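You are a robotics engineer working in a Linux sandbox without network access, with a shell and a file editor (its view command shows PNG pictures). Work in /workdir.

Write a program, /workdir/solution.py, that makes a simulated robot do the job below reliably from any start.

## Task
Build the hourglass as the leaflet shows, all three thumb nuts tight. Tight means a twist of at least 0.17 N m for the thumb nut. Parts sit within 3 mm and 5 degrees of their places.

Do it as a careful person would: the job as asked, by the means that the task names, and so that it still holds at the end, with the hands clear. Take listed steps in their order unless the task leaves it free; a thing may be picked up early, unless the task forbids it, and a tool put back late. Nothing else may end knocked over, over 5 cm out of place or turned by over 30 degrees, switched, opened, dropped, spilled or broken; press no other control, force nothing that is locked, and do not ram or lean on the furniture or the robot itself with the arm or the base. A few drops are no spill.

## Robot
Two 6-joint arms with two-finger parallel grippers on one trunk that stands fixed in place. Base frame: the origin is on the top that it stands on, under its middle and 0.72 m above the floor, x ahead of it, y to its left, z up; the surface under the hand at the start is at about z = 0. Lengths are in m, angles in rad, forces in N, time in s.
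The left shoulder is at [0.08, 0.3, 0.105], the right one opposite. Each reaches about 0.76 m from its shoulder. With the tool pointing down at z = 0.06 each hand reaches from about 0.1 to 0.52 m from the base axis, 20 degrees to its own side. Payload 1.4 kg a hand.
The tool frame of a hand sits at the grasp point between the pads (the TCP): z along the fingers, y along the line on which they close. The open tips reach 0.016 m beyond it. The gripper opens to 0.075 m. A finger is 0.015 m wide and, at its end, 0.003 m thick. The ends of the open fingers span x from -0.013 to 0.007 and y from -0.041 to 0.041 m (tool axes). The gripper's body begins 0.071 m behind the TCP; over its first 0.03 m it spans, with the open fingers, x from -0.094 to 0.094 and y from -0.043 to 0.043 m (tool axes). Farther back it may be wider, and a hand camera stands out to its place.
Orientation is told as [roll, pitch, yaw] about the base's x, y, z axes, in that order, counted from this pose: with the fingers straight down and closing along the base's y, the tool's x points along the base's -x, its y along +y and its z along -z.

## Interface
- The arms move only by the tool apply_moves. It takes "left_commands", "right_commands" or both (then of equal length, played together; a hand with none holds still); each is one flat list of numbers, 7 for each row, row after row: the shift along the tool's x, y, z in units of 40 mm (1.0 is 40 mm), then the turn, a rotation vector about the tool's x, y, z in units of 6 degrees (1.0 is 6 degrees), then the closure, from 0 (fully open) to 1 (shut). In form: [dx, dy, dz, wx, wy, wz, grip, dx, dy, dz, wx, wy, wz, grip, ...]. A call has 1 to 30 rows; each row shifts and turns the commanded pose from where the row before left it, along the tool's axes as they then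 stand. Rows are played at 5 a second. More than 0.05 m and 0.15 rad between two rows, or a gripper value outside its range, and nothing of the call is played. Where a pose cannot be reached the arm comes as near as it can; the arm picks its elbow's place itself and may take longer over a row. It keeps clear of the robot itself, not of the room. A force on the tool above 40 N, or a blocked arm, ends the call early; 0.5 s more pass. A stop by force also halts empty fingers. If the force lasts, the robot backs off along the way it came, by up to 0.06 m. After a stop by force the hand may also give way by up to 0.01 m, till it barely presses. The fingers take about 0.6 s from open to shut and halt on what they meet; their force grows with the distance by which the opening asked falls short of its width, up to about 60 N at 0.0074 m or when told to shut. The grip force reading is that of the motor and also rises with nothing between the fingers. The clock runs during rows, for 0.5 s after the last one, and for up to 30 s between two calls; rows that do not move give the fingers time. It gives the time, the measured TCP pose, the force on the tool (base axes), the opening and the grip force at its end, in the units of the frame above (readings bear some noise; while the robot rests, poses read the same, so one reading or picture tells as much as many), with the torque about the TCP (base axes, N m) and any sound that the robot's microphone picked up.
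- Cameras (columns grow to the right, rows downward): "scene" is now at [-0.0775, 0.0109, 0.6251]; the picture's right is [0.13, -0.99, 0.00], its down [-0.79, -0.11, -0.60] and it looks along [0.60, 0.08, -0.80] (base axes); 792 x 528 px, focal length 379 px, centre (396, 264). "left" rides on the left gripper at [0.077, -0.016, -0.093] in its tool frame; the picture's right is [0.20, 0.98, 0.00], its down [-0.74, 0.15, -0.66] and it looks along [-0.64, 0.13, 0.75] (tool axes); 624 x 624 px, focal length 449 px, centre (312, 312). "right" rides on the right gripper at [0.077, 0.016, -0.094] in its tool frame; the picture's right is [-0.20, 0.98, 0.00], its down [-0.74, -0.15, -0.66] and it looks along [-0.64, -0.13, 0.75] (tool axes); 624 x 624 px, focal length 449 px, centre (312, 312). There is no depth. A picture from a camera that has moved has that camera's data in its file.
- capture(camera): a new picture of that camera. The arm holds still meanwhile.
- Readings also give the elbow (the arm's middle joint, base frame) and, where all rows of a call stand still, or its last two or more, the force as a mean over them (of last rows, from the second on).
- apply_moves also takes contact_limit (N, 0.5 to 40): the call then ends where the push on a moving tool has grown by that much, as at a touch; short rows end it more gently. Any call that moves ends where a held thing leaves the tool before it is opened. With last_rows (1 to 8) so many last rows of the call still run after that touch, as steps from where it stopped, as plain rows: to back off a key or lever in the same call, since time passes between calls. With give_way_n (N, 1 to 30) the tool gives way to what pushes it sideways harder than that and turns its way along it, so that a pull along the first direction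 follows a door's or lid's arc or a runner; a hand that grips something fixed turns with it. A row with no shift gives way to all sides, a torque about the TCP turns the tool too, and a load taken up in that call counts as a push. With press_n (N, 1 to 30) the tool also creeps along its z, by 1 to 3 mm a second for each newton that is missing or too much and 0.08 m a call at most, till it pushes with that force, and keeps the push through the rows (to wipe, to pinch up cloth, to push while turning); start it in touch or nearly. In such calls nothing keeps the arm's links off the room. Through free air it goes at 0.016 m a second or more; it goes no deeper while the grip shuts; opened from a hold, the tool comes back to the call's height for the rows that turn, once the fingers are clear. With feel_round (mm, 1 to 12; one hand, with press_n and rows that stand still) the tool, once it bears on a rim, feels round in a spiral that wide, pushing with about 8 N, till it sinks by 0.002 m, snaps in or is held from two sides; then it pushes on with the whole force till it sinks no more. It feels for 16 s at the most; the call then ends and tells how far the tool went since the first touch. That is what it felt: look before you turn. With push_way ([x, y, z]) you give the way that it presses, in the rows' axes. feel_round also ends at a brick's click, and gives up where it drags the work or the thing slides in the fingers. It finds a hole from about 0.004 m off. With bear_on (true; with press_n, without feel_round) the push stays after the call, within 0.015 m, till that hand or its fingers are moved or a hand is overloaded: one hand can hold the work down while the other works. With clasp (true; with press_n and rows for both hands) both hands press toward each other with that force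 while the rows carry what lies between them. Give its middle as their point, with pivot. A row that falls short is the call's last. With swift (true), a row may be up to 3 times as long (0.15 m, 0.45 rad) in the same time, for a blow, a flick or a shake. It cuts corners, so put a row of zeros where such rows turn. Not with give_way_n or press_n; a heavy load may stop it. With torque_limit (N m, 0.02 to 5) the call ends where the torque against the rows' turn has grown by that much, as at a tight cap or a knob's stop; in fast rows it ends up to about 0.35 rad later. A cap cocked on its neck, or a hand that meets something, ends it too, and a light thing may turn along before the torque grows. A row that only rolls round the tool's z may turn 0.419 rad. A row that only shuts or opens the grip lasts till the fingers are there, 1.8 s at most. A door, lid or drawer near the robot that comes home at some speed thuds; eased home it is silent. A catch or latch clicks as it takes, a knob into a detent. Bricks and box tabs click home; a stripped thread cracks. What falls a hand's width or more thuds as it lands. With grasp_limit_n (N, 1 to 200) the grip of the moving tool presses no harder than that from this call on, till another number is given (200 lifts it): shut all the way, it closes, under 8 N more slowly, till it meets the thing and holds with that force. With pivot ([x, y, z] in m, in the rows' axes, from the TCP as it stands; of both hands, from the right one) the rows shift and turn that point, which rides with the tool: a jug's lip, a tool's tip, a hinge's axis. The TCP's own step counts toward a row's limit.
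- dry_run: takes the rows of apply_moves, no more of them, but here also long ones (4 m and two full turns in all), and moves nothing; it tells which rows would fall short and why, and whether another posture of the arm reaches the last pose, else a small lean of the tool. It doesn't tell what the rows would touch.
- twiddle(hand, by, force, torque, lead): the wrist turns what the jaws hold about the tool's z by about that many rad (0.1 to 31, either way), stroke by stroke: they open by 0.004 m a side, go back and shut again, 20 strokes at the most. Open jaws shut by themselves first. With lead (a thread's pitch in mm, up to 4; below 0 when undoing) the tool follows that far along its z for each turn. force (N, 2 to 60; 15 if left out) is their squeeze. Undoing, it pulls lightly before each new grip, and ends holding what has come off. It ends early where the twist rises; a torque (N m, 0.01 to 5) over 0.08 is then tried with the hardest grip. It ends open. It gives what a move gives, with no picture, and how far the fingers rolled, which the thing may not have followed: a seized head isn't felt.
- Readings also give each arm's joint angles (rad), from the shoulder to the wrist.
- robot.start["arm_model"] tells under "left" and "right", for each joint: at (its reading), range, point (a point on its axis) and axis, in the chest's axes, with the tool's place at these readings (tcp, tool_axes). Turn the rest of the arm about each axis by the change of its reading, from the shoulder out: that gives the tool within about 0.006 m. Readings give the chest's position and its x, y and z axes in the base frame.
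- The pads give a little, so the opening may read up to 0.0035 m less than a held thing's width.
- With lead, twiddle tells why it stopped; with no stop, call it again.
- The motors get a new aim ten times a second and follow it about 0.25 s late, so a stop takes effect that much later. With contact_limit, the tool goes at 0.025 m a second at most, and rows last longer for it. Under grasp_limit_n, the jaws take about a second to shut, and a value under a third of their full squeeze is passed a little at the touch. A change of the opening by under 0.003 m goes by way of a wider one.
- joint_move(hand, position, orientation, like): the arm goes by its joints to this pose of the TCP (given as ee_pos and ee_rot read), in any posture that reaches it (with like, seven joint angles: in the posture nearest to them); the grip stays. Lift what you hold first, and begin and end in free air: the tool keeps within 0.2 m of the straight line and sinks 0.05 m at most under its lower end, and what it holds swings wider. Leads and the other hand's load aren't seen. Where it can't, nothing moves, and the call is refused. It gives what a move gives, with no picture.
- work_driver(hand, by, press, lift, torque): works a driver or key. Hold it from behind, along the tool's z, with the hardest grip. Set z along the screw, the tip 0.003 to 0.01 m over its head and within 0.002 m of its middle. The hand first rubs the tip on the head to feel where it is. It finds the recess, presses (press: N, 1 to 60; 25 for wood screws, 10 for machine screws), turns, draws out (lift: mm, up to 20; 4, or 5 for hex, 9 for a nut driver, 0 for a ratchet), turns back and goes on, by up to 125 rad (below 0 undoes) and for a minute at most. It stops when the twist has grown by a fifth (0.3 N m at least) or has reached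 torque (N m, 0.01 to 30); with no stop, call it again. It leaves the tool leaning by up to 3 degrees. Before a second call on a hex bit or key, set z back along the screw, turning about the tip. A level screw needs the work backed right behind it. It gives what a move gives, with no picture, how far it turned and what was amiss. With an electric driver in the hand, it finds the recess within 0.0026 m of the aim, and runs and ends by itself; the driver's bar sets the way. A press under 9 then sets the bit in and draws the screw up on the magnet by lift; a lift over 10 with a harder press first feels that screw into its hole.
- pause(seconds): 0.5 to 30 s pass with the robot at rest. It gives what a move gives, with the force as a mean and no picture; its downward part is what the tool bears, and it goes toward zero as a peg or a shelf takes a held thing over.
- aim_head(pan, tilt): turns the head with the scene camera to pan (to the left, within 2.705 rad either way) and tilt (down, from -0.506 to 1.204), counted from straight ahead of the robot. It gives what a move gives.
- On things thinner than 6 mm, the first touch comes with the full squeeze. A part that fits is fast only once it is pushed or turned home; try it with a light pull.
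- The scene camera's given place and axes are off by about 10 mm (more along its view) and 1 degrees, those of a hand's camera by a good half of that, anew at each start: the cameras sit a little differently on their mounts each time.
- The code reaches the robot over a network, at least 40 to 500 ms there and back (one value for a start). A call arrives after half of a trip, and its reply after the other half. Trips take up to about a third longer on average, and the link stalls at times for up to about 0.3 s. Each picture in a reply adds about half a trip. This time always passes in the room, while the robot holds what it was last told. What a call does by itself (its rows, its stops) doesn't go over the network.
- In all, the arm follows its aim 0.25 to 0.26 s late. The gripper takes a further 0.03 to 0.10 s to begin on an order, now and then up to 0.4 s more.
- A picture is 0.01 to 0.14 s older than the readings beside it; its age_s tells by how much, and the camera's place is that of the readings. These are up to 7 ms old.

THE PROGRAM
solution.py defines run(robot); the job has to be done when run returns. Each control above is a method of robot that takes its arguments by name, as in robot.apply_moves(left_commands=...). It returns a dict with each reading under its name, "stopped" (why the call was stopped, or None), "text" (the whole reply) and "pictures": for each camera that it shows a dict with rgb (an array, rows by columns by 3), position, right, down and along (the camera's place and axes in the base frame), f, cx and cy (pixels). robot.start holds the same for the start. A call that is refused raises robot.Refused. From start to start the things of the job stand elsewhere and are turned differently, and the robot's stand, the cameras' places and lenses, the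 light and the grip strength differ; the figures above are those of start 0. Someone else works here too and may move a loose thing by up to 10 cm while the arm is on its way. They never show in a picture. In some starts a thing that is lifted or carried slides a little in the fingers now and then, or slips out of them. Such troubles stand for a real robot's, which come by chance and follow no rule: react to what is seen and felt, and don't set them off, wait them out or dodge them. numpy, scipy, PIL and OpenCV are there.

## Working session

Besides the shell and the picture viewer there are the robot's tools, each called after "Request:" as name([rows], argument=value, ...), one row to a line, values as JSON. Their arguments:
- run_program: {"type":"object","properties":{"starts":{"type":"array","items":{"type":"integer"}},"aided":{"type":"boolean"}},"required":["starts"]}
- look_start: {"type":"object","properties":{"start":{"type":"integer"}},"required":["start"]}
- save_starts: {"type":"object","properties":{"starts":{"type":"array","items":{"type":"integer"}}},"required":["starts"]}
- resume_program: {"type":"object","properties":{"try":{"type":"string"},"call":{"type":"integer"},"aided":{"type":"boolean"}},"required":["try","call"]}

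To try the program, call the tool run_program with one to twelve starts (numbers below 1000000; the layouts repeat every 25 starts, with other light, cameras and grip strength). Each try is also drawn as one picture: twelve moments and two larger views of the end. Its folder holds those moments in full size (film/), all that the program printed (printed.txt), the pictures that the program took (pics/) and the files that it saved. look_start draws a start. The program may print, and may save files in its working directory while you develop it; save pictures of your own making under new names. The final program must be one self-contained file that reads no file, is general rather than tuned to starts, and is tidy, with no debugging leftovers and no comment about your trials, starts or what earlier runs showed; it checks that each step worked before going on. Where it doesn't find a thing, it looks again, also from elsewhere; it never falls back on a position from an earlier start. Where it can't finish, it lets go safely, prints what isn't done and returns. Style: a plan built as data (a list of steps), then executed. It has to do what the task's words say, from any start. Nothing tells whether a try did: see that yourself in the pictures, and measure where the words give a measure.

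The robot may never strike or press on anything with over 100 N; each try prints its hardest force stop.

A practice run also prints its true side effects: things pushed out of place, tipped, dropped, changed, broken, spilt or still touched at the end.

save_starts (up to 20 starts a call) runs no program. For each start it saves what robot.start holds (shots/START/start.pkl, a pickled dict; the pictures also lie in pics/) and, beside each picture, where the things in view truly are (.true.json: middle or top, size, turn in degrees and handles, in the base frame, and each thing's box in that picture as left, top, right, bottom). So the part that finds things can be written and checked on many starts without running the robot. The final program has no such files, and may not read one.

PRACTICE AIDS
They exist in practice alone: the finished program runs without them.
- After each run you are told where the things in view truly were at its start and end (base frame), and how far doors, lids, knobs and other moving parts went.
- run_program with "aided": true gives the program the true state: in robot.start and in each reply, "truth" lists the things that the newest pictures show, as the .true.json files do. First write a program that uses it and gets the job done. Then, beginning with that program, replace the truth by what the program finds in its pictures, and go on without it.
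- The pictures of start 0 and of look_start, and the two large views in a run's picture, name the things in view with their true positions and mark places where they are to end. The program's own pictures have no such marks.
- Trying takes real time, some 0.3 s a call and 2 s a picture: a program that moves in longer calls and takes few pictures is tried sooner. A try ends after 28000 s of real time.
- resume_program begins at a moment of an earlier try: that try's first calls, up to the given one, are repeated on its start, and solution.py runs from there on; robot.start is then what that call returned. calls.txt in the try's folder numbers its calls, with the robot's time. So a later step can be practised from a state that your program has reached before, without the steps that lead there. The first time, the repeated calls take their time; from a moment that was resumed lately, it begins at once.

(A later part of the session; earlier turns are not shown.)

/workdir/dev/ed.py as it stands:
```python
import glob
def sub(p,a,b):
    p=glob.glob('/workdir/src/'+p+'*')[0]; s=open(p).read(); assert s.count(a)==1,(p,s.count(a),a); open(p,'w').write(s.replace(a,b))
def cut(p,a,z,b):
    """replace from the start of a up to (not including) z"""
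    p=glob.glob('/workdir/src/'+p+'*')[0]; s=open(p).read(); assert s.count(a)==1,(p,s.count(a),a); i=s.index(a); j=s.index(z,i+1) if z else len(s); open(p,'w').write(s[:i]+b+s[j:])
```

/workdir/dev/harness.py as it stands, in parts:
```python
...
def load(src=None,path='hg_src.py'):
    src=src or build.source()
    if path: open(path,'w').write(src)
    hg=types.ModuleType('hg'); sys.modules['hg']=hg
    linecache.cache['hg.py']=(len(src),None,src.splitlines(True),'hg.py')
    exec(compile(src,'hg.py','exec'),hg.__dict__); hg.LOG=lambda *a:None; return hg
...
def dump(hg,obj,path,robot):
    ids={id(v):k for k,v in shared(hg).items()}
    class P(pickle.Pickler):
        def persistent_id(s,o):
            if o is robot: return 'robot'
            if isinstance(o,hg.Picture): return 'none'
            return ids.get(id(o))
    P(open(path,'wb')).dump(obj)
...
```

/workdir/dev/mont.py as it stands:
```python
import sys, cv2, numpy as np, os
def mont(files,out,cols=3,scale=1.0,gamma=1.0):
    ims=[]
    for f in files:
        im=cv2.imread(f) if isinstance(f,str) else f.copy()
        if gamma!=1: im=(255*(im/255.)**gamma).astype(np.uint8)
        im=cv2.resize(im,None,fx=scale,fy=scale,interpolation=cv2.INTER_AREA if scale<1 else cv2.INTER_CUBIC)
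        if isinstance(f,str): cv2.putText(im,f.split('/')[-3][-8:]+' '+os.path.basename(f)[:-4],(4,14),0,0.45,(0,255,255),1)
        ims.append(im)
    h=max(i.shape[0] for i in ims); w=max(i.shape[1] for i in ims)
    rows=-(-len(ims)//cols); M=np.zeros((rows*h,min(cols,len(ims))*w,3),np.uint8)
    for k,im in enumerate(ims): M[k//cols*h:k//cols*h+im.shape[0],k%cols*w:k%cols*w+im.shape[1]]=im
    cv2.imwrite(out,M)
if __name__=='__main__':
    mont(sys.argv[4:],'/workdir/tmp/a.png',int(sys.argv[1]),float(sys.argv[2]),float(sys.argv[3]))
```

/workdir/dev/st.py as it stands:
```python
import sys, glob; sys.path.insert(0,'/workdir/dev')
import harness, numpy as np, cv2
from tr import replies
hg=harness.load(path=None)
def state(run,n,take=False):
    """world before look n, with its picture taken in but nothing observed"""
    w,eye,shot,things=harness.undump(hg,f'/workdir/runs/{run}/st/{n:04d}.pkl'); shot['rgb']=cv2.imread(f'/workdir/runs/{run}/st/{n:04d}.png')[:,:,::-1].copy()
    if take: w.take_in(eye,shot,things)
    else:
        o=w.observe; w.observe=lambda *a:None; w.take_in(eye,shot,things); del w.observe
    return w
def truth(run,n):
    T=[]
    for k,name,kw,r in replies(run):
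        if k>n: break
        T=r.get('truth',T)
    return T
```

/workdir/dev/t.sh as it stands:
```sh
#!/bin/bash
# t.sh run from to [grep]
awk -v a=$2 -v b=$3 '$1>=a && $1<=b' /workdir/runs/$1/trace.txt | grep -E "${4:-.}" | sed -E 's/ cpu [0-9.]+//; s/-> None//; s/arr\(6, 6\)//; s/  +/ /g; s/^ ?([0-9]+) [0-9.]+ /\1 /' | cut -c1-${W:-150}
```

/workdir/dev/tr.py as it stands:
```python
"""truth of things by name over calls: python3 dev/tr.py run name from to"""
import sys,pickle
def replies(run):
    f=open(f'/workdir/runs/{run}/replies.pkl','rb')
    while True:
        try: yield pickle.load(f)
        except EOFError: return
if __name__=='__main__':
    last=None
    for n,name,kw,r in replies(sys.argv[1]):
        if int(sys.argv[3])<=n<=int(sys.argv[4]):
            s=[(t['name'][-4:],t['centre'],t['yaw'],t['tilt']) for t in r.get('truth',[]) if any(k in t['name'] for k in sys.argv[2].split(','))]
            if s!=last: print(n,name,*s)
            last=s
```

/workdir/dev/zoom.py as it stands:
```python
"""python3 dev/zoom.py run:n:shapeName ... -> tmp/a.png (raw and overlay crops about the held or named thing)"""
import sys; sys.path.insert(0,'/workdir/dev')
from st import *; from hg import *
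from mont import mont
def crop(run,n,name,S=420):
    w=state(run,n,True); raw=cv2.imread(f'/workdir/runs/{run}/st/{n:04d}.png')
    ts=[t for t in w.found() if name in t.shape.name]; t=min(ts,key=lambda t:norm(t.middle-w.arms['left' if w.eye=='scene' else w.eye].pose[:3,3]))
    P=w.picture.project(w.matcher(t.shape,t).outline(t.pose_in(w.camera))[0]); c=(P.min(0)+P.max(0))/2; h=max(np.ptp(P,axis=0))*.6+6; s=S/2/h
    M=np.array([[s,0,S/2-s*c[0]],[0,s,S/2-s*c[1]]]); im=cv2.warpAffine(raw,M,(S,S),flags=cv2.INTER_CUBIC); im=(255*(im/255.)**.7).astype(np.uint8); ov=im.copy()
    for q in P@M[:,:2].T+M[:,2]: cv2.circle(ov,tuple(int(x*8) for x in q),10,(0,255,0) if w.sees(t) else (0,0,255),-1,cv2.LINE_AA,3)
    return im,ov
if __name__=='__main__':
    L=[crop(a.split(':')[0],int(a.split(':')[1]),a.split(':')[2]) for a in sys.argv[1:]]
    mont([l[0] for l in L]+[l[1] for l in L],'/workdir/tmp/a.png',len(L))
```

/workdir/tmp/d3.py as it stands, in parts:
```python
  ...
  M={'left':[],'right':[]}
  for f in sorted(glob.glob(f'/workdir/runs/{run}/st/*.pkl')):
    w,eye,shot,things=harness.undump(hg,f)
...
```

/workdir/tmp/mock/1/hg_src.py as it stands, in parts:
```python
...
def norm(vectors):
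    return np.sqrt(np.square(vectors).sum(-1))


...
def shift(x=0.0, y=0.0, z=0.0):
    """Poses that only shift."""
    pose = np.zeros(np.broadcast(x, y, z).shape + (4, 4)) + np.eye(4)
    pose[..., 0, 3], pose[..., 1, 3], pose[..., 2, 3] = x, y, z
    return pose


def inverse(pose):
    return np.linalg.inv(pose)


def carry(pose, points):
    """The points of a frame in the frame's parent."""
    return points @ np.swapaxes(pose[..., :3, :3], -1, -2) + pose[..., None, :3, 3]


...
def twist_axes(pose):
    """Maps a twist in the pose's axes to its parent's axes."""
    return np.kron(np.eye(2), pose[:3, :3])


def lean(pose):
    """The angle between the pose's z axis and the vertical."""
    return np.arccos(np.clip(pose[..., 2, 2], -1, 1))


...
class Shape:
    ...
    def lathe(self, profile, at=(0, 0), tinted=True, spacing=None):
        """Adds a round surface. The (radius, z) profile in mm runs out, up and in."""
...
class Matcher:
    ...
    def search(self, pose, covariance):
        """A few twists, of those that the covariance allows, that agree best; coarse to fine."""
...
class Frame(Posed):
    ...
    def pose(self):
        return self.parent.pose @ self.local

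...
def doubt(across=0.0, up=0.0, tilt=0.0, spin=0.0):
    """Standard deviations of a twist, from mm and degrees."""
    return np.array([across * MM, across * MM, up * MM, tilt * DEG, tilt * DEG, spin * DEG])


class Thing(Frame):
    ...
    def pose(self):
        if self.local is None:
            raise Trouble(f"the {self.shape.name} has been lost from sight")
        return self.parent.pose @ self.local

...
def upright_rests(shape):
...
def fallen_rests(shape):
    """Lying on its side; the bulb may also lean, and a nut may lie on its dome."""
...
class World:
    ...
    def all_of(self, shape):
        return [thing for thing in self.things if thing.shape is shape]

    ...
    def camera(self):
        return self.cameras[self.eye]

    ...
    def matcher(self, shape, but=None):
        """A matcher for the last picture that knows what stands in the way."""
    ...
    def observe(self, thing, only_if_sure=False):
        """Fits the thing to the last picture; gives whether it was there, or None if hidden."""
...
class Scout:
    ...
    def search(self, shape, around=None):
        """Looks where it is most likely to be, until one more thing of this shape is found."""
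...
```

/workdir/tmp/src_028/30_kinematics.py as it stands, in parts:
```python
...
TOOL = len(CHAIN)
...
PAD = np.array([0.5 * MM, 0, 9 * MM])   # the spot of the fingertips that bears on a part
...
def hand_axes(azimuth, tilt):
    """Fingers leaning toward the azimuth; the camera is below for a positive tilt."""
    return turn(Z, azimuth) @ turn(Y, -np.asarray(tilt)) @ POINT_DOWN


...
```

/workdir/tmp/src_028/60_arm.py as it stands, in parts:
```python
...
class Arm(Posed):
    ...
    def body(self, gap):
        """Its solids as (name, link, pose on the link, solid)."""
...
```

```bash
cd /workdir; sed -n 175,250p src/20_shapes.py | grep -n -A14 "def make_nut"; python3 dev/zoom.py 028_start29:809:nut 028_start39:690:nut 028_start39:893:nut 028_start29:840:nut 028_start36:1837:nut 2>&1 | tail -5; ls runs/028_start39/st | sed -n 1,2p; grep -n "look" runs/028_start39/trace.txt | awk '$1 ~ /:(6[7-9][0-9]|7[0-2][0-9])$/' | cut -c1-220 | head
```

```text
27:def make_nut():
28-    shape = Shape("thumb nut", 18 * MM, 12.2 * MM, "black", 2.5 * MM, 0.01)
29-    shape.lathe([(4, 0), (12.2, 0), (12.2, 11.5), (10.5, 14), (7.5, 16.3), (4, 17.6), (0, 18)])
30-    return shape.pillar(12.2 * MM, 0, 18 * MM)
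31-
32-
33-def make_leaflet():
34-    """It faces along its y axis; its frame lies under the middle of its lower edge."""
35-    across, along = np.array([-0.42, 0, 0]), np.array([0, -0.153, 0.263])
36-    shape = Shape("leaflet", 0.265, 0.21, "paper", 20 * MM).sheet(-across / 2, across, along)
37-    behind = -10 * MM * unit(cross(across, along))
38-    spots = itertools.product(np.linspace(-0.48, 0.48, 21), np.linspace(0.03, 0.97, 14))
39-    return shape.add_balls([a * across + b * along + behind for a, b in spots], 12 * MM)
40-
41-
    P=w.picture.project(w.matcher(t.shape,t).outline(t.pose_in(w.camera))[0]); c=(P.min(0)+P.max(0))/2; h=max(np.ptp(P,axis=0))*.6+6; s=S/2/h
                                                                                  ~~~~~^^^
    return umr_minimum(a, axis, None, out, keepdims, initial, where)
ValueError: zero-size array to reduction operation minimum which has no identity
0000.pkl
0000.png
```

```bash
cd /workdir; W=210 dev/t.sh 028_start39 670 900 "nut|PRINT|step" | head -60
```

```text
673 look left nut(-3,8,0) nut(-1,6,0)
677 look left nut(-1,7,0)
681 look left nut(-3,8,0) nut(-2,6,0)
681 bring left nut
684 PRINT the left arm was stopped: stopped in row 11 (left hand): the held thing left the tool; the commanded pose is now the measured one; trying again
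684 recover nut
684 forget nut calls 0
687 search nut [0.21 0.074 0.212]
690 look left leaf(769,506,-0) nut(-3,8,0)
690 discover nut [236. 46. 9.](-1,2,0 t0/180)
690 === step 12 screw a thumb nut onto rod 1
690 screw_on nut
690 pick_up nut
690 choose_pick World [nut,nut,nut] nut False -> <0.7 left [272. 105. 9.] tilt 27> calls 0
690 take left nut Grip <0.5 >
694 look left foot(-8,7,0) boar bulb(-9,8,0) nut(-3,8,0) colu(-7,7,-0) coll(-9,10,-0) colu(-9,11,-1) coll(-7,7,0) nut(-5,12,-0)
699 look left foot(-8,7,-0) boar bulb(-9,8,0) nut(-3,9,0) colu(-7,7,-0) coll(-9,10,-0) nut(4,6,0 t0/180) colu(-9,11,-0) coll(-7,7,0) nut(-5,12,-0)
702 look left nut(-3,8,0)
707 look left foot(-8,7,-0) boar bulb(-9,8,0) nut(-3,7,1 t2/2) colu(-7,7,-0) coll(-9,10,-0) nut(4,6,0 t0/180) colu(-9,11,-0) coll(-7,7,0)
707 bring left nut
710 look left top(-9,8,0) leaf(2,15,-0) boar(-11,19,-0) nut(-7,9,0)
712 enter left nut 6.109
712 line_up left nut 6.109 [0. 0.]
713 look left top(-9,8,0) nut(-7,9,-0)
715 look left top(-9,8,0) nut(-7,9,-0)
721 look left top(-9,8,0) nut(-7,9,-0)
723 look left top(-9,8,0) nut(-7,10,-0 t3/0)
723 note_threaded nut nut
723 release left nut
726 locate nut nut
727 look left top(-9,8,0) leaf boar(-11,19,-0) plan nut(-8,10,1) nut(-5,12,-0)
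727 choose_stroke World nut -> [left,Grip,arr(27,)] calls 0
733 look left top(-9,8,0) nut(-8,9,1)
741 look left top(-9,8,0) nut(-8,8,0)
750 look left top(-9,7,0) nut(-8,8,1)
758 look left top(-9,7,0) nut(-8,8,1)
766 look left top(-9,7,0) nut(-8,8,1)
774 look left top(-9,7,0) nut(-8,8,1)
782 look left top(-9,7,0) nut(-8,8,1)
792 look left top(-9,7,0) nut(-8,8,1)
801 look left top(-9,7,0) nut(-8,8,1)
808 look left foot(-9,7,-0) top(-9,7,0) nut(-8,8,0)
816 look left foot(-9,7,-0) top(-9,7,0) nut(-8,8,1)
824 look left foot(-9,7,-0) top(-9,7,0) nut(-8,8,1)
832 look left foot(-9,7,-0) top(-9,7,0) nut(-8,8,0)
840 look left foot(-9,7,-0) top(-9,7,0) nut(-8,8,1)
848 look left top(-9,7,0) nut(-8,8,1)
859 look left foot(-8,7,-0) top(-8,7,0) nut(-8,8,0)
868 look left top(-9,8,0) nut(-8,8,1)
872 leave nut nut
875 locate nut nut
876 look left top(-8,8,0) leaf boar(-11,19,-0) nut(-7,9,1)
876 === step 13 screw a thumb nut onto rod 2
876 screw_on nut
876 pick_up nut
876 choose_pick World [nut,nut] nut False -> <0.8 left [241. 50. 9.] tilt 33> calls 0
876 take left nut Grip <0.7 >
880 look left nut(-5,-1,0 t0/180)
884 look left nut(-5,-1,0 t0/180)
888 look left nut(-4,-0,0 t0/180)
```

```bash
cd /workdir; W=170 dev/t.sh 028_start29 800 1000 "look.*nut|PRINT|step|discover" | head -40; W=170 dev/t.sh 028_start36 1830 1900 "look.*nut|PRINT|step|discover" | head -12
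```

```text
801 === step 12 screw a thumb nut onto rod 1
806 look left foot(-17,5,-1) plan bulb(-17,5,-0) colu(-17,4,-0) coll(-18,4,-0) nut(-14,3,0)
809 look left foot(-17,5,-1) plan bulb(-17,5,-0) colu(-17,4,-0) coll(-18,4,-0) nut(-14,3,0) ring(-18,4,0)
812 look left nut(-14,3,0)
816 look left foot(-17,5,-1) plan bulb(-17,6,-0) colu(-17,4,-0) coll(-18,4,-0) nut(-14,4,0 t2/0) coll(-17,5,-1)
819 look left top(-17,6,-2) plan(-19,1,0) nut(-15,7,-3 t1/2)
822 look left top(-17,6,-2) nut(-16,7,-3 t2/1)
829 look left top(-17,6,-2) nut(-15,7,-3 t2/2)
832 look left top(-17,6,-2) nut(-15,7,-2 t1/2)
836 look left top(-17,6,-2) nut(-15,8,-4 t3/1)
840 look left top(-17,6,-2) plan(-19,1,0) nut(-5,15,-12 t2/90)
843 look left top(-17,6,-2) nut(-17,9,1 t6/90) colu(-16,5,-1)
846 look left foot(-17,5,-1) top(-16,5,-0) leaf(-6,6,-0) boar plan(-19,1,0) colu(-17,3,-0) coll(-17,4,-0) nut(-17,7,2 t8/90) colu(-18,5,-1) nut(-12,4,-0) coll(-17,6,-1) n
851 look left foot(-17,5,-1) top(-16,4,-0) plan nut(-17,7,2 t8/90)
851 PRINT the thumb nut doesn't sit right; trying again
852 === step 12 screw a thumb nut onto rod 1
856 look left top(-16,4,-0) plan(-19,1,0) !nut(-17,7,2 t8/90)
859 look left foot(-16,5,-1) top(-16,4,-0) plan colu(-17,3,0) coll(-17,4,-0) nut(-17,7,3 t8/90)
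865 look left top(-16,4,-0) plan(-18,1,0) !nut(-17,7,3 t8/90)
871 look left foot(-16,5,-1) top(-16,4,-0) plan colu(-17,3,0) coll(-17,4,-0) nut(-17,7,3 t8/90)
877 look left !nut(-17,7,3 t8/90)
884 PRINT the fingers did not close on the thumb nut; trying again
886 === step 12 screw a thumb nut onto rod 1
889 look left top(-16,4,-0) plan(-18,1,0) !nut(-16,6,2 t8/90)
892 look left foot(-16,5,-1) top(-16,4,-0) plan colu(-17,3,0) coll(-17,4,-0) nut(-16,5,0 t7/90)
898 look left top(-16,4,-0) !nut(-16,5,0 t7/90)
903 look left foot(-16,5,-1) top(-16,4,-0) plan colu(-17,3,0) coll(-17,4,-0) nut(-17,5,0 t7/90)
912 look left !nut(-17,5,0 t7/90)
914 PRINT the fingers did not close on the thumb nut; trying again
916 === step 12 screw a thumb nut onto rod 1
919 look left top(-16,4,-1) plan(-18,1,0) nut(-18,7,2 t8/90)
922 look left top(-16,4,-0) plan(-18,1,0) nut(-17,8,0 t9/90)
925 look left nut(-17,7,1 t11/90)
930 PRINT the fingers did not close on the thumb nut; trying again
932 === step 12 screw a thumb nut onto rod 1
936 look left top(-16,4,-1) plan(-18,1,0) !nut(-15,9,1 t11/90)
939 look left foot(-16,5,-1) top(-16,4,-0) nut(-16,8,-2 t12/90) colu(-16,5,-1)
944 look left top(-16,4,-0) !nut(-16,8,-2 t12/90)
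949 look left foot(-16,5,-1) top(-16,4,-0) plan bulb(-17,5,-0) coll(-17,4,-0) !nut(-16,8,-2 t12/90)
954 discover nut True None [612. 500. 12.](212,57,-173 t90/90)
1835 === step 12 screw a thumb nut onto rod 1
1836 look left foot(2,2,-1) top(1,2,0) boar(1,2,-0) plan nut(3,3,-1 t3/3) nut(1,2,0) colu(1,2,-0)
1842 look left foot(2,2,-1) top(1,2,0) nut(1,2,0)
1853 look left foot(1,2,-1) top(1,2,0) nut(1,1,0)
1861 look left foot(1,1,-1) top(1,1,0) nut(1,1,0)
1868 look left foot(1,1,-1) top(1,1,0) nut(1,1,0)
1875 look left foot(1,1,-1) top(1,1,0) nut(1,1,0)
1882 look left foot(1,1,-1) top(1,1,0) nut(1,1,0)
1891 look left foot(1,1,-1) top(1,1,0) nut(1,1,1)
```

```bash
cd /workdir; python3 dev/zoom.py 028_start29:809:nut 028_start39:884:nut 028_start39:888:nut 028_start29:843:nut 028_start29:922:nut 2>&1 | tail -3
```

```text
(no output)
```

View /workdir/tmp/a.png

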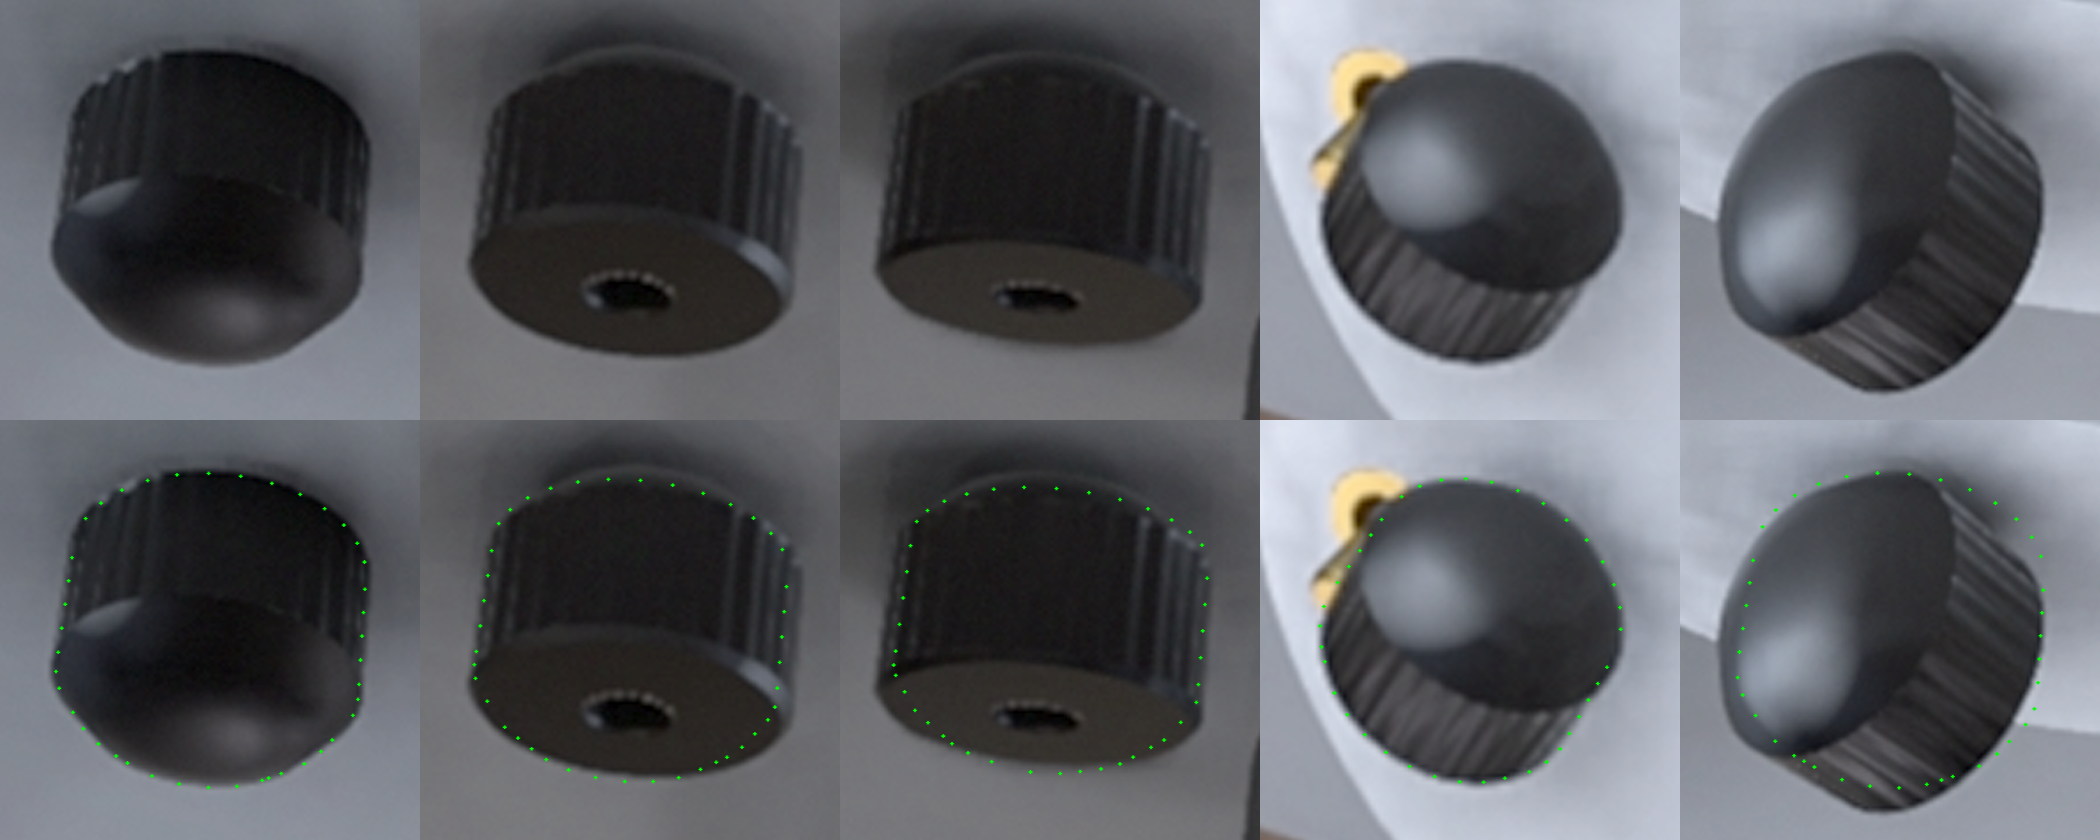

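```bash
cd /workdir; grep -h "left the tool\|has slipped" runs/028_start*/trace.txt | wc -l; for s in runs/028_start*/; do python3 - "$s" <<'E'
import sys,re
s=sys.argv[1]; step=None; out=[]
for l in open(s+'trace.txt'):
    m=re.search(r'=== step (\d+)',l)
    if m: step=m[1]
    if 'PRINT' in l and ('left the tool' in l or 'has slipped' in l): out.append(step+'@'+l.split()[0])
print(s,out)
E
done; cat src/00_head.py | sed -n 1,40p; grep -n "PAD\b\|FINGERTIPS\|FULL_GAP =" src/30* src/60* src/20* | head; sed -n 1,200p dev/mock.py | cut -c1-220
```

```text
23
runs/028_start29/ ['11@715']
runs/028_start35/ []
runs/028_start36/ ['3@181', '8@603']
runs/028_start39/ ['12@684']
runs/028_start42/ []
runs/028_start45/ []
runs/028_start47/ []
runs/028_start49/ ['13@1251']
runs/028_start50/ ['5@288', '14@1669']
runs/028_start53/ ['13@1068', '13@1094']
runs/028_start56/ []
runs/028_start57/ ['6@325']
"""Builds the hourglass of the leaflet with a two-armed robot.

The program keeps one estimate (a Kalman filter) of the errors of the arms and
cameras and of the pose of every part. Each picture refines it by fitting the
outlines of the parts' models to the edges in the picture. Grasps and paths are
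chosen against that estimate, and each step is checked by sight before the next
one begins. PLAN, at the end of the file, lists the steps.

Poses are 4x4 matrices. A twist is a shift and a rotation vector, six numbers.
"""
import contextlib
import itertools
import re
from dataclasses import dataclass, replace

import cv2
import numpy as np
from scipy.spatial import ConvexHull

cv2.setNumThreads(1)

MM = 0.001
DEG = np.pi / 180
X, Y, Z = range(3)
UP = np.array([0.0, 0.0, 1.0])


class Trouble(Exception):
    """A step did not go as meant; it may be tried again."""


class Stopped(Trouble):
    """The robot ended a move early."""


class Barred(Trouble):
    """The robot can't take a posture that was planned."""
src/30_kinematics.py:12:FULL_GAP = 75 * MM
src/30_kinematics.py:13:PAD = np.array([0.5 * MM, 0, 9 * MM])   # the spot of the fingertips that bears on a part
src/30_kinematics.py:62:FINGERTIPS = {side: finger([(16, -7, 3), (-12, -28, 7)], side) for side in (1, -1)}
src/60_arm.py:150:            parts += [("tip", TOOL, aside, FINGERTIPS[side]),
"""kinematic mock of the robot with ideal vision: logic checks only.  python3 dev/mock.py layout"""
import sys, os; sys.path.insert(0,'/workdir/dev')
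import harness, numpy as np
from lay import LAY, true_pose
k=int(sys.argv[1]); d='/workdir/tmp/mock/%d'%k; os.system('rm -rf '+d); os.makedirs(d); os.chdir(d)
hg=harness.load(); from hg import *
import pickle
rng=np.random.default_rng(k+int(os.environ.get('SEED',0)))
class T:
    def __init__(s,shape,pose): s.shape,s.pose=shape,pose; s.on=None
class A: pass
class Mock:
    class Refused(Exception): pass
    def __init__(s):
        st=pickle.load(open('/workdir/shots/%d/start.pkl'%k,'rb')); s.t=0
        s.things=[T(sh,true_pose(hg,x,sh)) for x in LAY[k%25] for sh in set(INVENTORY) if sh.name==x['name'].replace('faux ','')]
        if k%25==0: s.things.append(T(COLUMN,shift(.61,.404,.008)))
        if k%25==6: s.things.append(T(CORK,shift(.3,.43,0)))
        s.foot=next(t for t in s.things if t.shape is FOOT); s.arms={}; s.w=World(type('R',(),{'start':st}))
        for side,a in s.w.arms.items():
            m=s.arms[side]=A(); m.a=a; m.motors=a.motors.copy(); m.cmd=a.tool_at(a.motors); m.bias=rng.normal(size=6)*OFFSET_DOUBT*.8; m.gap=.075; m.held=None; m.loaded=False
            m.cam=nudge(a.mount,rng.normal(size=6)*doubt(4,4,.3,.3)); m.fr=FRICTION*rng.uniform(.7,1.3,6)
        s.cam0=st['pictures']['scene']; s.pan0,s.tilt0=s.pan,s.tilt=st['head pan, tilt']; s.camerr=rng.normal(size=6)*doubt(5,10,.5,.5); s.worst={}
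        hands={e:s.reply(e)['pictures'][e] for e in ('left','right')}; s.start=s.reply('scene'); s.start['pictures'].update(hands)
    def tool(s,m): return m.a.tool_at(m.motors+m.bias)
    def reply(s,eye=None):
        r={'stopped':None,'time_s':s.t,'text':'','pictures':{}}
        for side,m in s.arms.items():
            P=m.a.tool_at(m.motors); R=(P@inverse(POINT_DOWN))[:3,:3]
            r.update({side+'_ee_pos':P[:3,3].tolist(),side+'_ee_rot':[np.arctan2(R[2,1],R[2,2]),-np.arcsin(R[2,0]),np.arctan2(R[1,0],R[0,0])],side+'_finger_gap':m.gap,
                      side+'_ft_torque':[0,0,.05+getattr(m.held,'tw',0)],side+'_wrist_force':[0,0,0],side+'_joint angles':list(np.insert(m.motors*[-m.a.sign,1,1,1,-m.a.sign,-m.a.sign]+[0,0,0,0,np.pi/2,0],2,0))})
        r['truth']=[{'name':t.shape.name,'centre':(t.pose@shift(z=t.shape.height/2))[:3,3],'yaw':0,'tilt':np.degrees(lean(t.pose))} for t in s.things if t.shape not in SCENERY]
        if eye:
            if eye=='scene':
                c=s.cam0; P=camera_pose(c['position'],[c['right'],c['down'],c['along']]); H=lambda p,t:shift(-.04,0,.6)@turn(Z,p)@turn(Y,t)
                P=H(s.pan,s.tilt)@inverse(H(s.pan0,s.tilt0))@P; s.eye=P@nudge(np.eye(4),s.camerr); f,W,Hh=379,792,528
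            else: m=s.arms[eye]; P=m.a.tool_at(m.motors)@m.a.mount; s.eye=s.tool(m)@m.cam; f,W,Hh=449,624,624; s.hand=m
            r['pictures'][eye]=dict(position=P[:3,3],right=P[:3,0],down=P[:3,1],along=P[:3,2],f=f,cx=W/2,cy=Hh/2,size=(W,Hh))
        return r
    def capture(s,camera): s.t+=.4; return s.reply(camera)
    def aim_head(s,pan,tilt): s.pan,s.tilt=pan,tilt; s.t+=1; return s.reply()
    def joint_move(s,**kw):
        m=s.arms[kw['hand']]; m.cmd=m.a.tool_at(m.motors); return s.reply()
    def dry_run(s,**kw):
        for side,m in s.arms.items():
            cmd=m.cmd
            for i,row in enumerate(np.reshape(kw.get(side+'_commands',[]),(-1,7))):
                cmd=cmd@nudge(np.eye(4),np.r_[row[:3]*.04,row[3:6]*6*DEG])
                if m.a.guard_gaps(m.a.solve(cmd)[0][None])[0]<-.001: return {'stopped':None,side+' hand would fall short':'row %d'%(i+1)}
        return {'stopped':None}
    def pause(s,seconds): s.t+=seconds; return s.reply()
    def drop(s,t):
        L=inverse(s.foot.pose)@t.pose; xy=L[:2,3]; rod=RODS[norm(RODS-xy).argmin()]; z=0; upright=lean(t.pose)<.6
        if t.shape in (COLLAR,COLUMN,NUT) and norm(rod-xy)<.005: xy=rod; z={COLLAR:.018,COLUMN:.043,NUT:min(.179,t.pose[2,3]) if t.on else .179}[t.shape]; t.on=True
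        elif norm(xy)<.005: xy=0*xy; z={CORK:.155 if L[2,3]>.1 else .013,BULB:.014,TOP:.161}[t.shape]
        elif norm(xy)<.067: z=.018
        if z==0 and not upright:
            c=(t.pose@shift(z=t.shape.height/2))[:3,3]; spy_log('MOCK lay',(c[2]-t.shape.radius)*1000,np.degrees(lean(t.pose)))
            t.pose=shift(c[0],c[1],t.shape.radius)@turn(Z,heading(t.pose[:3,2]))@turn(Y,np.pi/2)@shift(z=-t.shape.height/2)
        if upright:
            if abs(t.pose[2,3]-z)>.006: spy_log('MOCK fall %s %.0f mm'%(t.shape.name,(t.pose[2,3]-z)*1000))
            t.pose=s.foot.pose@shift(*xy,z)@turn(Z,heading(L[:3,0]))
    def apply_moves(s,**kw):
        s.t+=.9
        for side,m in s.arms.items():
            for row in np.reshape(kw.get(side+'_commands',[]),(-1,7)):
                if norm(row[:3])*.04>.05 or norm(row[3:6])*6*DEG>.15: raise s.Refused('row too long')
                s.t+=.2; m.cmd=m.cmd@nudge(np.eye(4),np.r_[row[:3]*.04,row[3:6]*6*DEG]); aim,spare=m.a.solve(m.cmd)
                m.loaded=bool(m.held) and (m.loaded or norm(row[:6])>1e-3)
                if m.loaded and not m.held.on: aim=aim+m.a.torques_of(aim,[(TOOL,m.held.shape.mass*1.05,(m.inhand@shift(z=min(m.held.shape.height/2,.05)))[:3,3])])/STIFFNESS
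                if spare<-.02: spy_log('MOCK unreachable',aim)
                m.motors=np.clip(m.motors,aim-m.fr*rng.uniform(.93,1.07,6),aim+m.fr*rng.uniform(.93,1.07,6)); tool=s.tool(m); gap=.075*(1-row[6])
                if m.held:
                    t=m.held
                    if t.shape is NUT and t.on:
                        spin=heading(tool[:3,1])
                        if t.pose[2,3]<=.173: t.tw=min(.3,getattr(t,'tw',0)+max(0,-wrap(spin-m.spin))/DEG*.0046)
                        t.pose[2,3]=max(.173,t.pose[2,3]+wrap(spin-m.spin)/(2*np.pi)*MM); m.spin=spin
                        if getattr(t,'tw',0)>.12 and 'torque_limit' in kw:
                            m.cmd=m.a.tool_at(m.motors); return dict(s.reply(),stopped='torque')
                    else: t.pose=tool@m.inhand
                    if gap>m.gap+.001: s.drop(t); m.held=None
                if not m.held:
                    if gap<m.gap-.001:
                        for t in s.things:
                            if t.shape in GRIPS:
                                w=GRIPS[t.shape][0].width; L=inverse(tool)@t.pose; pad=(inverse(L)@shift(*PAD))[:3,3]
                                if t.shape is BULB and pad[2]<.138: w=.056
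                                off=norm(pad[:2])-(.0415 if t.shape is TOP else 0)
                                if gap<w<m.gap and abs(off)<.012 and -.002<pad[2]<t.shape.height+.008:
                                    if t.shape is not TOP and not (t.shape is NUT and t.on): t.pose=shift(*-tool[:3,1]*(L@shift(z=pad[2]))[1,3])@t.pose
                                    if t.shape in (NUT,COLLAR) and not t.on:
                                        L=inverse(tool)@t.pose; a=np.arcsin(L[1,2]); ax=unit(cross(L[:3,2],np.eye(3)[1])); t.pose=tool@shift(*PAD)@nudge(np.eye(4),np.r_[0,0,0,-a*ax])@shift(*-PAD)@L
                                    m.held=t; m.inhand=inverse(tool)@t.pose; m.gap=w-.001; m.spin=heading(tool[:3,1])
                    if not m.held: m.gap=gap
                if m.gap<.002:
                    for t in s.things:
                        if t.shape is CORK and abs(t.pose[2,3]-.018)<1e-4:
                            P=carry(tool,SHUT_FINGERS); v=(t.pose[:3,3]-P[P[:,2]<.03])[:,:2]
                            if len(v) and norm(v).min()<.02:
                                u=v[norm(v).argmin()]; t.pose[:2,3]+=unit(u)*(.02-norm(u))
                                if norm((t.pose-s.foot.pose)[:2,3])<.003: t.pose[:3,3]=*s.foot.pose[:2,3],.013
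                if (m.gap>.07 or m.gap<.002) and not m.held:
                    for t in s.things:
                        if t.shape in (COLLAR,NUT,CORK) and abs(t.pose[2,3])<.002 and lean(t.pose)<.1:
                            P=carry(tool,SHUT_FINGERS+np.sign(SHUT_FINGERS[:,[1]])*[0,m.gap/2,0]); v=(t.pose[:3,3]-P[P[:,2]<t.shape.height])[:,:2]
                            if len(v) and norm(v).min()<t.shape.radius:
                                u=v[norm(v).argmin()]; t.pose[:2,3]+=unit(u)*(t.shape.radius-norm(u))
                fr=link_frames(m.a.base,m.motors+m.bias)
                for t in s.things:
                    if t is m.held: continue
                    B=balls_of(t.shape,t.pose)
                    for name,link,local,solid in m.a.body(m.gap):
                        g=gap_to_balls(solid,(fr[link]@local)[None],B)[0]
                        if g<-.001 and not (name=='tip' and t.shape is not FOOT): spy_log('MOCK touch',name,t.shape.name,'%.1f'%(g*1000))
        return s.reply()
def spy_log(*a): hg.LOG(*a)
M=Mock()
def pic(s,shot): s.size=np.array(shot['size']); s.focal=shot['f']; s.centre=np.array([shot['cx'],shot['cy']])-.5
hg.Picture.__init__=pic; hg.World.learn_table_tone=lambda s:None
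def aligned(t,pose):
    P=inverse(M.eye)@t.pose; per={FOOT:120*DEG,TOP:120*DEG,BOARD:np.pi,LEAFLET:2*np.pi}.get(t.shape); a=heading((inverse(P)@pose)[:3,0])
    return P@turn(Z,a if per is None else per*round(a/per))
def fit(s,pose,cov):
    if len(s.outline(pose)[0])<8: return Sighting(pose)
    C=[inverse(M.hand.cam)] if s.shape is OPEN_FINGERS else [aligned(t,pose) for t in M.things if t.shape is s.shape]
    miss=Sighting(pose,s.outline(pose)[3],.1,0)
    if not C: return miss
    P=min(C,key=lambda P:norm((P-pose)[:3,3])); e=twist_to(P,pose)
    if e@np.linalg.solve(cov+np.diag(doubt(1,1,1,1)**2),e)>30: return miss
    pts,ac,b,shown=s.outline(P)
    if len(pts)<8: return Sighting(pose)
    R=s.sensitivity(P,pts,ac); w=np.minimum(1,s.shape.spacing*s.picture.focal/pts[:,2]/4)/.36; w*=min(1,130/w.sum()); I=R.T@(w[:,None]*R)
    return Sighting(P,shown,.85,.5,len(pts),I,.5*R.T@(np.sqrt(w)*rng.normal(size=len(w))),pts.mean(0))
hg.Matcher.fit=fit
def cand(s,shape,rests,table,tiles,size):
    out=[]
    for t in M.things:
        if t.shape is shape and len(tiles) and norm(tiles-t.pose[:2,3]).min()<size and not any(m.held is t for m in M.arms.values()):
            r=min(rests,key=lambda r:norm(r.pose[:3,2]-t.pose[:3,2]))
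            if norm(r.pose[:3,2]-t.pose[:3,2])<.4 and t.pose[2,3]<.04: out.append((inverse(M.eye)@t.pose,r))
    return out
hg.World.candidates=cand
hg.TRIES=4
harness.run(M,hg,pics=False,steps=eval(sys.argv[2]) if len(sys.argv)>2 else None)
```

```bash
cd /workdir; sed -n 52,71p src/30_kinematics.py; sed -n 140,177p src/60_arm.py; cat > tmp/t10.py <<'E'
import sys; sys.path.insert(0,'/workdir/dev')
from st import *; from hg import *
w=state('028_start39',884,True); a=w.arms['left']
for t in range(-60,65,5):
    tool=shift(z=.012)@hand_axes(0,t*DEG)@shift(*-PAD-1*MM*UP)
    o={}
    for name,link,local,solid in a.body(.044):
        if link==TOOL: o[name]=min(o.get(name,1),carry(tool@local,solid.corners)[:,2].min())
    print(t,{k:round(v*1000) for k,v in o.items()})
E
python3 tmp/t10.py
```

```text
    """Fingers leaning toward the azimuth; the camera is below for a positive tilt."""
    return turn(Z, azimuth) @ turn(Y, -np.asarray(tilt)) @ POINT_DOWN


def finger(sections, side):
    """A stretch of a finger from (z, least x, thickness) sections in mm."""
    return Solid([[x * MM, side * y * MM, z * MM] for z, least, thickness in sections
                  for x in (least, 7) for y in (0, thickness)])


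FINGERTIPS = {side: finger([(16, -7, 3), (-12, -28, 7)], side) for side in (1, -1)}
FINGER_ROOTS = {side: finger([(-12, -28, 7), (-56, -90, 25), (-70, -94, 25)], side)
                for side in (1, -1)}
PALM = Solid.box((-0.094, 0.028), (-0.043, 0.043), (-0.1, -0.07))
MOTOR = Solid.prism([(0.03, -0.2), (0.03, -0.1)], (-CRANK, 0))
LINKS = [(1, Solid.box((-0.035, 0.035), (-0.045, 0.045), (-0.03, UPPER_ARM + 0.03))),
         (2, Solid.box((-0.075, 0.03), (-0.035, 0.035), (-0.02, FOREARM + 0.02))),
         (3, Solid.box((-0.095, 0.03), (-0.033, 0.033), (-0.03, WRIST + 0.033)))]
CAMERA_STALK = Solid([[x + dx, y, z + dz] for x, z in ((-0.015, -0.125), (0.085, -0.112))
                      for y in (-0.014, 0.014) for dx, dz in ((0, -0.007), (0, 0.007))])
        return rows

    def body(self, gap):
        """Its solids as (name, link, pose on the link, solid)."""
        parts = [("link", link, np.eye(4), solid) for link, solid in LINKS]
        parts += [("palm", TOOL, np.eye(4), solid) for solid in (PALM, MOTOR)]
        parts.append(("camera", TOOL, self.camera.local, CAMERA_BODY))
        parts.append(("camera", TOOL, shift(0, self.mount[1, 3] / 2, 0), CAMERA_STALK))
        for side in (1, -1):
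            aside = shift(y=side * gap / 2)
            parts += [("tip", TOOL, aside, FINGERTIPS[side]),
                      ("finger", TOOL, aside, FINGER_ROOTS[side])]
        return parts

    def guard_gaps(self, motors):
        """For each posture, how far the hand is from where the robot doesn't let it go."""
        frames = link_frames(self.base, motors)
        points = np.vstack([GUARDED_HAND, carry(self.mount, CAMERA_BODY.corners)])
        zones = [(shift(*base), GUARD_BOXES[0]) for base in BASES.values()]
        zones += [(frames[:, link], GUARD_BOXES[link + 1]) for link in (0, 1)]
        gaps = np.ones(len(motors))
        for frame, (centre, halves) in zones:
            tools = shift(*-centre) @ inverse(frame) @ frames[:, TOOL]
            near = norm(np.maximum(abs(tools[:, :3, 3]) - halves, 0)) < 0.2
            beyond = abs(carry(tools[near], points)) - halves
            distances = norm(np.maximum(beyond, 0)) + np.minimum(beyond.max(-1), 0)
            gaps[near] = np.minimum(gaps[near], distances.min(1))
        return gaps - 5 * MM

    def balls(self, parked=False):
        """Roughly the room that it takes, or will take when it is parked, for the other arm."""
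        if parked:
            return np.array([[*self.base[:2], z, 0.06] for z in np.arange(0.105, 0.4, 0.05)])
        knots = np.vstack([self.frames[[1, 2, 3, 5], :3, 3],
                           carry(self.pose, np.array([[-CRANK, 0, -0.07], [0, 0, -0.03]]))])
        centres = np.vstack([np.linspace(a, b, 6) for a, b in zip(knots, knots[1:])]
                            + [self.camera.pose[:3, 3]])
        return np.c_[centres, np.where(np.arange(len(centres)) < 2, 0.055, 0.07)]
-60 {'palm': -30, 'camera': 63, 'tip': -2, 'finger': -33}
-55 {'palm': -20, 'camera': 73, 'tip': 1, 'finger': -24}
-50 {'palm': -9, 'camera': 82, 'tip': 2, 'finger': -15}
-45 {'palm': 2, 'camera': 92, 'tip': 2, 'finger': -5}
-40 {'palm': 13, 'camera': 100, 'tip': 3, 'finger': 4}
-35 {'palm': 23, 'camera': 108, 'tip': 3, 'finger': 14}
-30 {'palm': 34, 'camera': 115, 'tip': 3, 'finger': 17}
-25 {'palm': 45, 'camera': 121, 'tip': 3, 'finger': 20}
-20 {'palm': 55, 'camera': 127, 'tip': 4, 'finger': 23}
-15 {'palm': 65, 'camera': 125, 'tip': 4, 'finger': 26}
-10 {'palm': 74, 'camera': 119, 'tip': 5, 'finger': 29}
-5 {'palm': 83, 'camera': 112, 'tip': 5, 'finger': 31}
0 {'palm': 92, 'camera': 105, 'tip': 6, 'finger': 34}
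5 {'palm': 89, 'camera': 96, 'tip': 5, 'finger': 33}
10 {'palm': 86, 'camera': 87, 'tip': 5, 'finger': 33}
15 {'palm': 82, 'camera': 77, 'tip': 5, 'finger': 32}
20 {'palm': 78, 'camera': 66, 'tip': 4, 'finger': 30}
25 {'palm': 73, 'camera': 55, 'tip': 4, 'finger': 29}
30 {'palm': 68, 'camera': 44, 'tip': 4, 'finger': 28}
35 {'palm': 62, 'camera': 33, 'tip': 3, 'finger': 26}
40 {'palm': 56, 'camera': 21, 'tip': 3, 'finger': 25}
45 {'palm': 49, 'camera': 10, 'tip': 3, 'finger': 23}
50 {'palm': 42, 'camera': -2, 'tip': 3, 'finger': 21}
55 {'palm': 35, 'camera': -16, 'tip': 3, 'finger': 19}
60 {'palm': 28, 'camera': -30, 'tip': 3, 'finger': 17}
```

```bash
cd /workdir; python3 - <<'E'
import sys; sys.path.insert(0,'dev')
from ed import *
sub('20_','''    shape.lathe([(4, 0), (12.2, 0), (12.2, 11.5), (10.5, 14), (7.5, 16.3), (4, 17.6), (0, 18)])
''','''    shape.lathe([(4, 0), (12.2, 0), (12.2, 11.5), (10.5, 14), (7.5, 16.3), (4, 17.6), (0, 18)])
    shape.rim(2.8 * MM, 0, (0, -1), (0, -1), (0, 0), 1.5 * MM)
''')
E
cat > tmp/t11.py <<'E'
import sys,re,glob,os,pickle,time; sys.path.insert(0,'/workdir/dev')
from st import *; from hg import *
rng=np.random.default_rng(0)
def cases():
    out={0:[],90:[],180:[]}
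    for d in sorted(glob.glob('/workdir/runs/028_start*')):
        run=os.path.basename(d); have={int(os.path.basename(f)[:4]) for f in glob.glob(d+'/st/*.pkl')}; T=[]
        for k,name,kw,r in replies(run):
            T=r.get('truth',T)
            if name=='capture' and kw['camera']!='scene' and k in have:
                p=r['pictures'][kw['camera']]; side=kw['camera']
                for t in T:
                    if 'nut' in t['name']:
                        c=np.array(t['centre']); v=c-p['position']; 
                        if norm(v)<.3 and v@p['along']>.85*norm(v) and r[side+'_finger_gap']>.03:
                            cl=int(round(t.get('tilt',0)/90))*90
                            out[cl].append((run,k,c,t.get('tilt',0),norm(v)))
    return out
if not os.path.exists('/workdir/tmp/nutcases.pkl'): pickle.dump(cases(),open('/workdir/tmp/nutcases.pkl','wb'))
C=pickle.load(open('/workdir/tmp/nutcases.pkl','rb')); print({k:len(v) for k,v in C.items()})
for cl in (0,90,180):
    L=C[cl]
    for i in sorted(rng.permutation(len(L))[:int(sys.argv[1])]):
        run,k,c,tilt,dist=L[i]
        try: w=state(run,k,False)
        except Exception as e: print('x',e); continue
        T=[t for t in truth(run,k) if 'foot' in t['name'] or 'top' in t['name']]
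        nuts=[t for t in w.all_of(NUT) if t.found]; 
        th=min(nuts,key=lambda t:norm(t.middle-c)) if nuts else None
        if th is None or norm(th.middle-c)>.035: continue
        th.shape=NUT; w.observe(th)
        table=inverse(w.camera.pose); eye=w.camera.pose[:3,3]; ray=th.middle-eye; m=w.matcher(NUT,th); res={}; t0=time.time()
        for rest in upright_rests(NUT)+fallen_rests(NUT):
            on=c[2]>.1
            P=shift(z=.171*on)@rest.pose; mid=(P@shift(z=.009))[:3,3]; spot=eye+ray*(mid[2]-eye[2])/ray[2]
            sig=twist_axes(table)*(rest.sigmas+doubt(3,2+2*on,.7))
            s=m.fit(table@shift(*(spot-mid))@P,sig@sig.T); key=int(round(np.degrees(lean(rest.pose))/90))*90
            if s.support>res.get(key,(-1,))[0]: res[key]=(s.support,s.shown,np.degrees(lean(w.camera.pose@s.pose)))
        best=max(res,key=lambda k:res[k][0])
        print(cl,run[9:],k,'z%.0f d%.2f'%(c[2]*1000,dist),' '.join('%.2f'%res[k][0] for k in (0,90,180)),'sh%.2f'%res[best][1],'' if best==cl else 'WRONG','%.1fs'%(time.time()-t0))
E
python3 tmp/t11.py 26
```

```text
Traceback (most recent call last):
  File "/workdir/tmp/t11.py", line 19, in <module>
    if not os.path.exists('/workdir/tmp/nutcases.pkl'): pickle.dump(cases(),open('/workdir/tmp/nutcases.pkl','wb'))
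                                                                    ~~~~~^^
  File "/workdir/tmp/t11.py", line 11, in cases
    p=r['pictures'][kw['camera']]; side=kw['camera']
      ~^^^^^^^^^^^^
KeyError: 'pictures'
```

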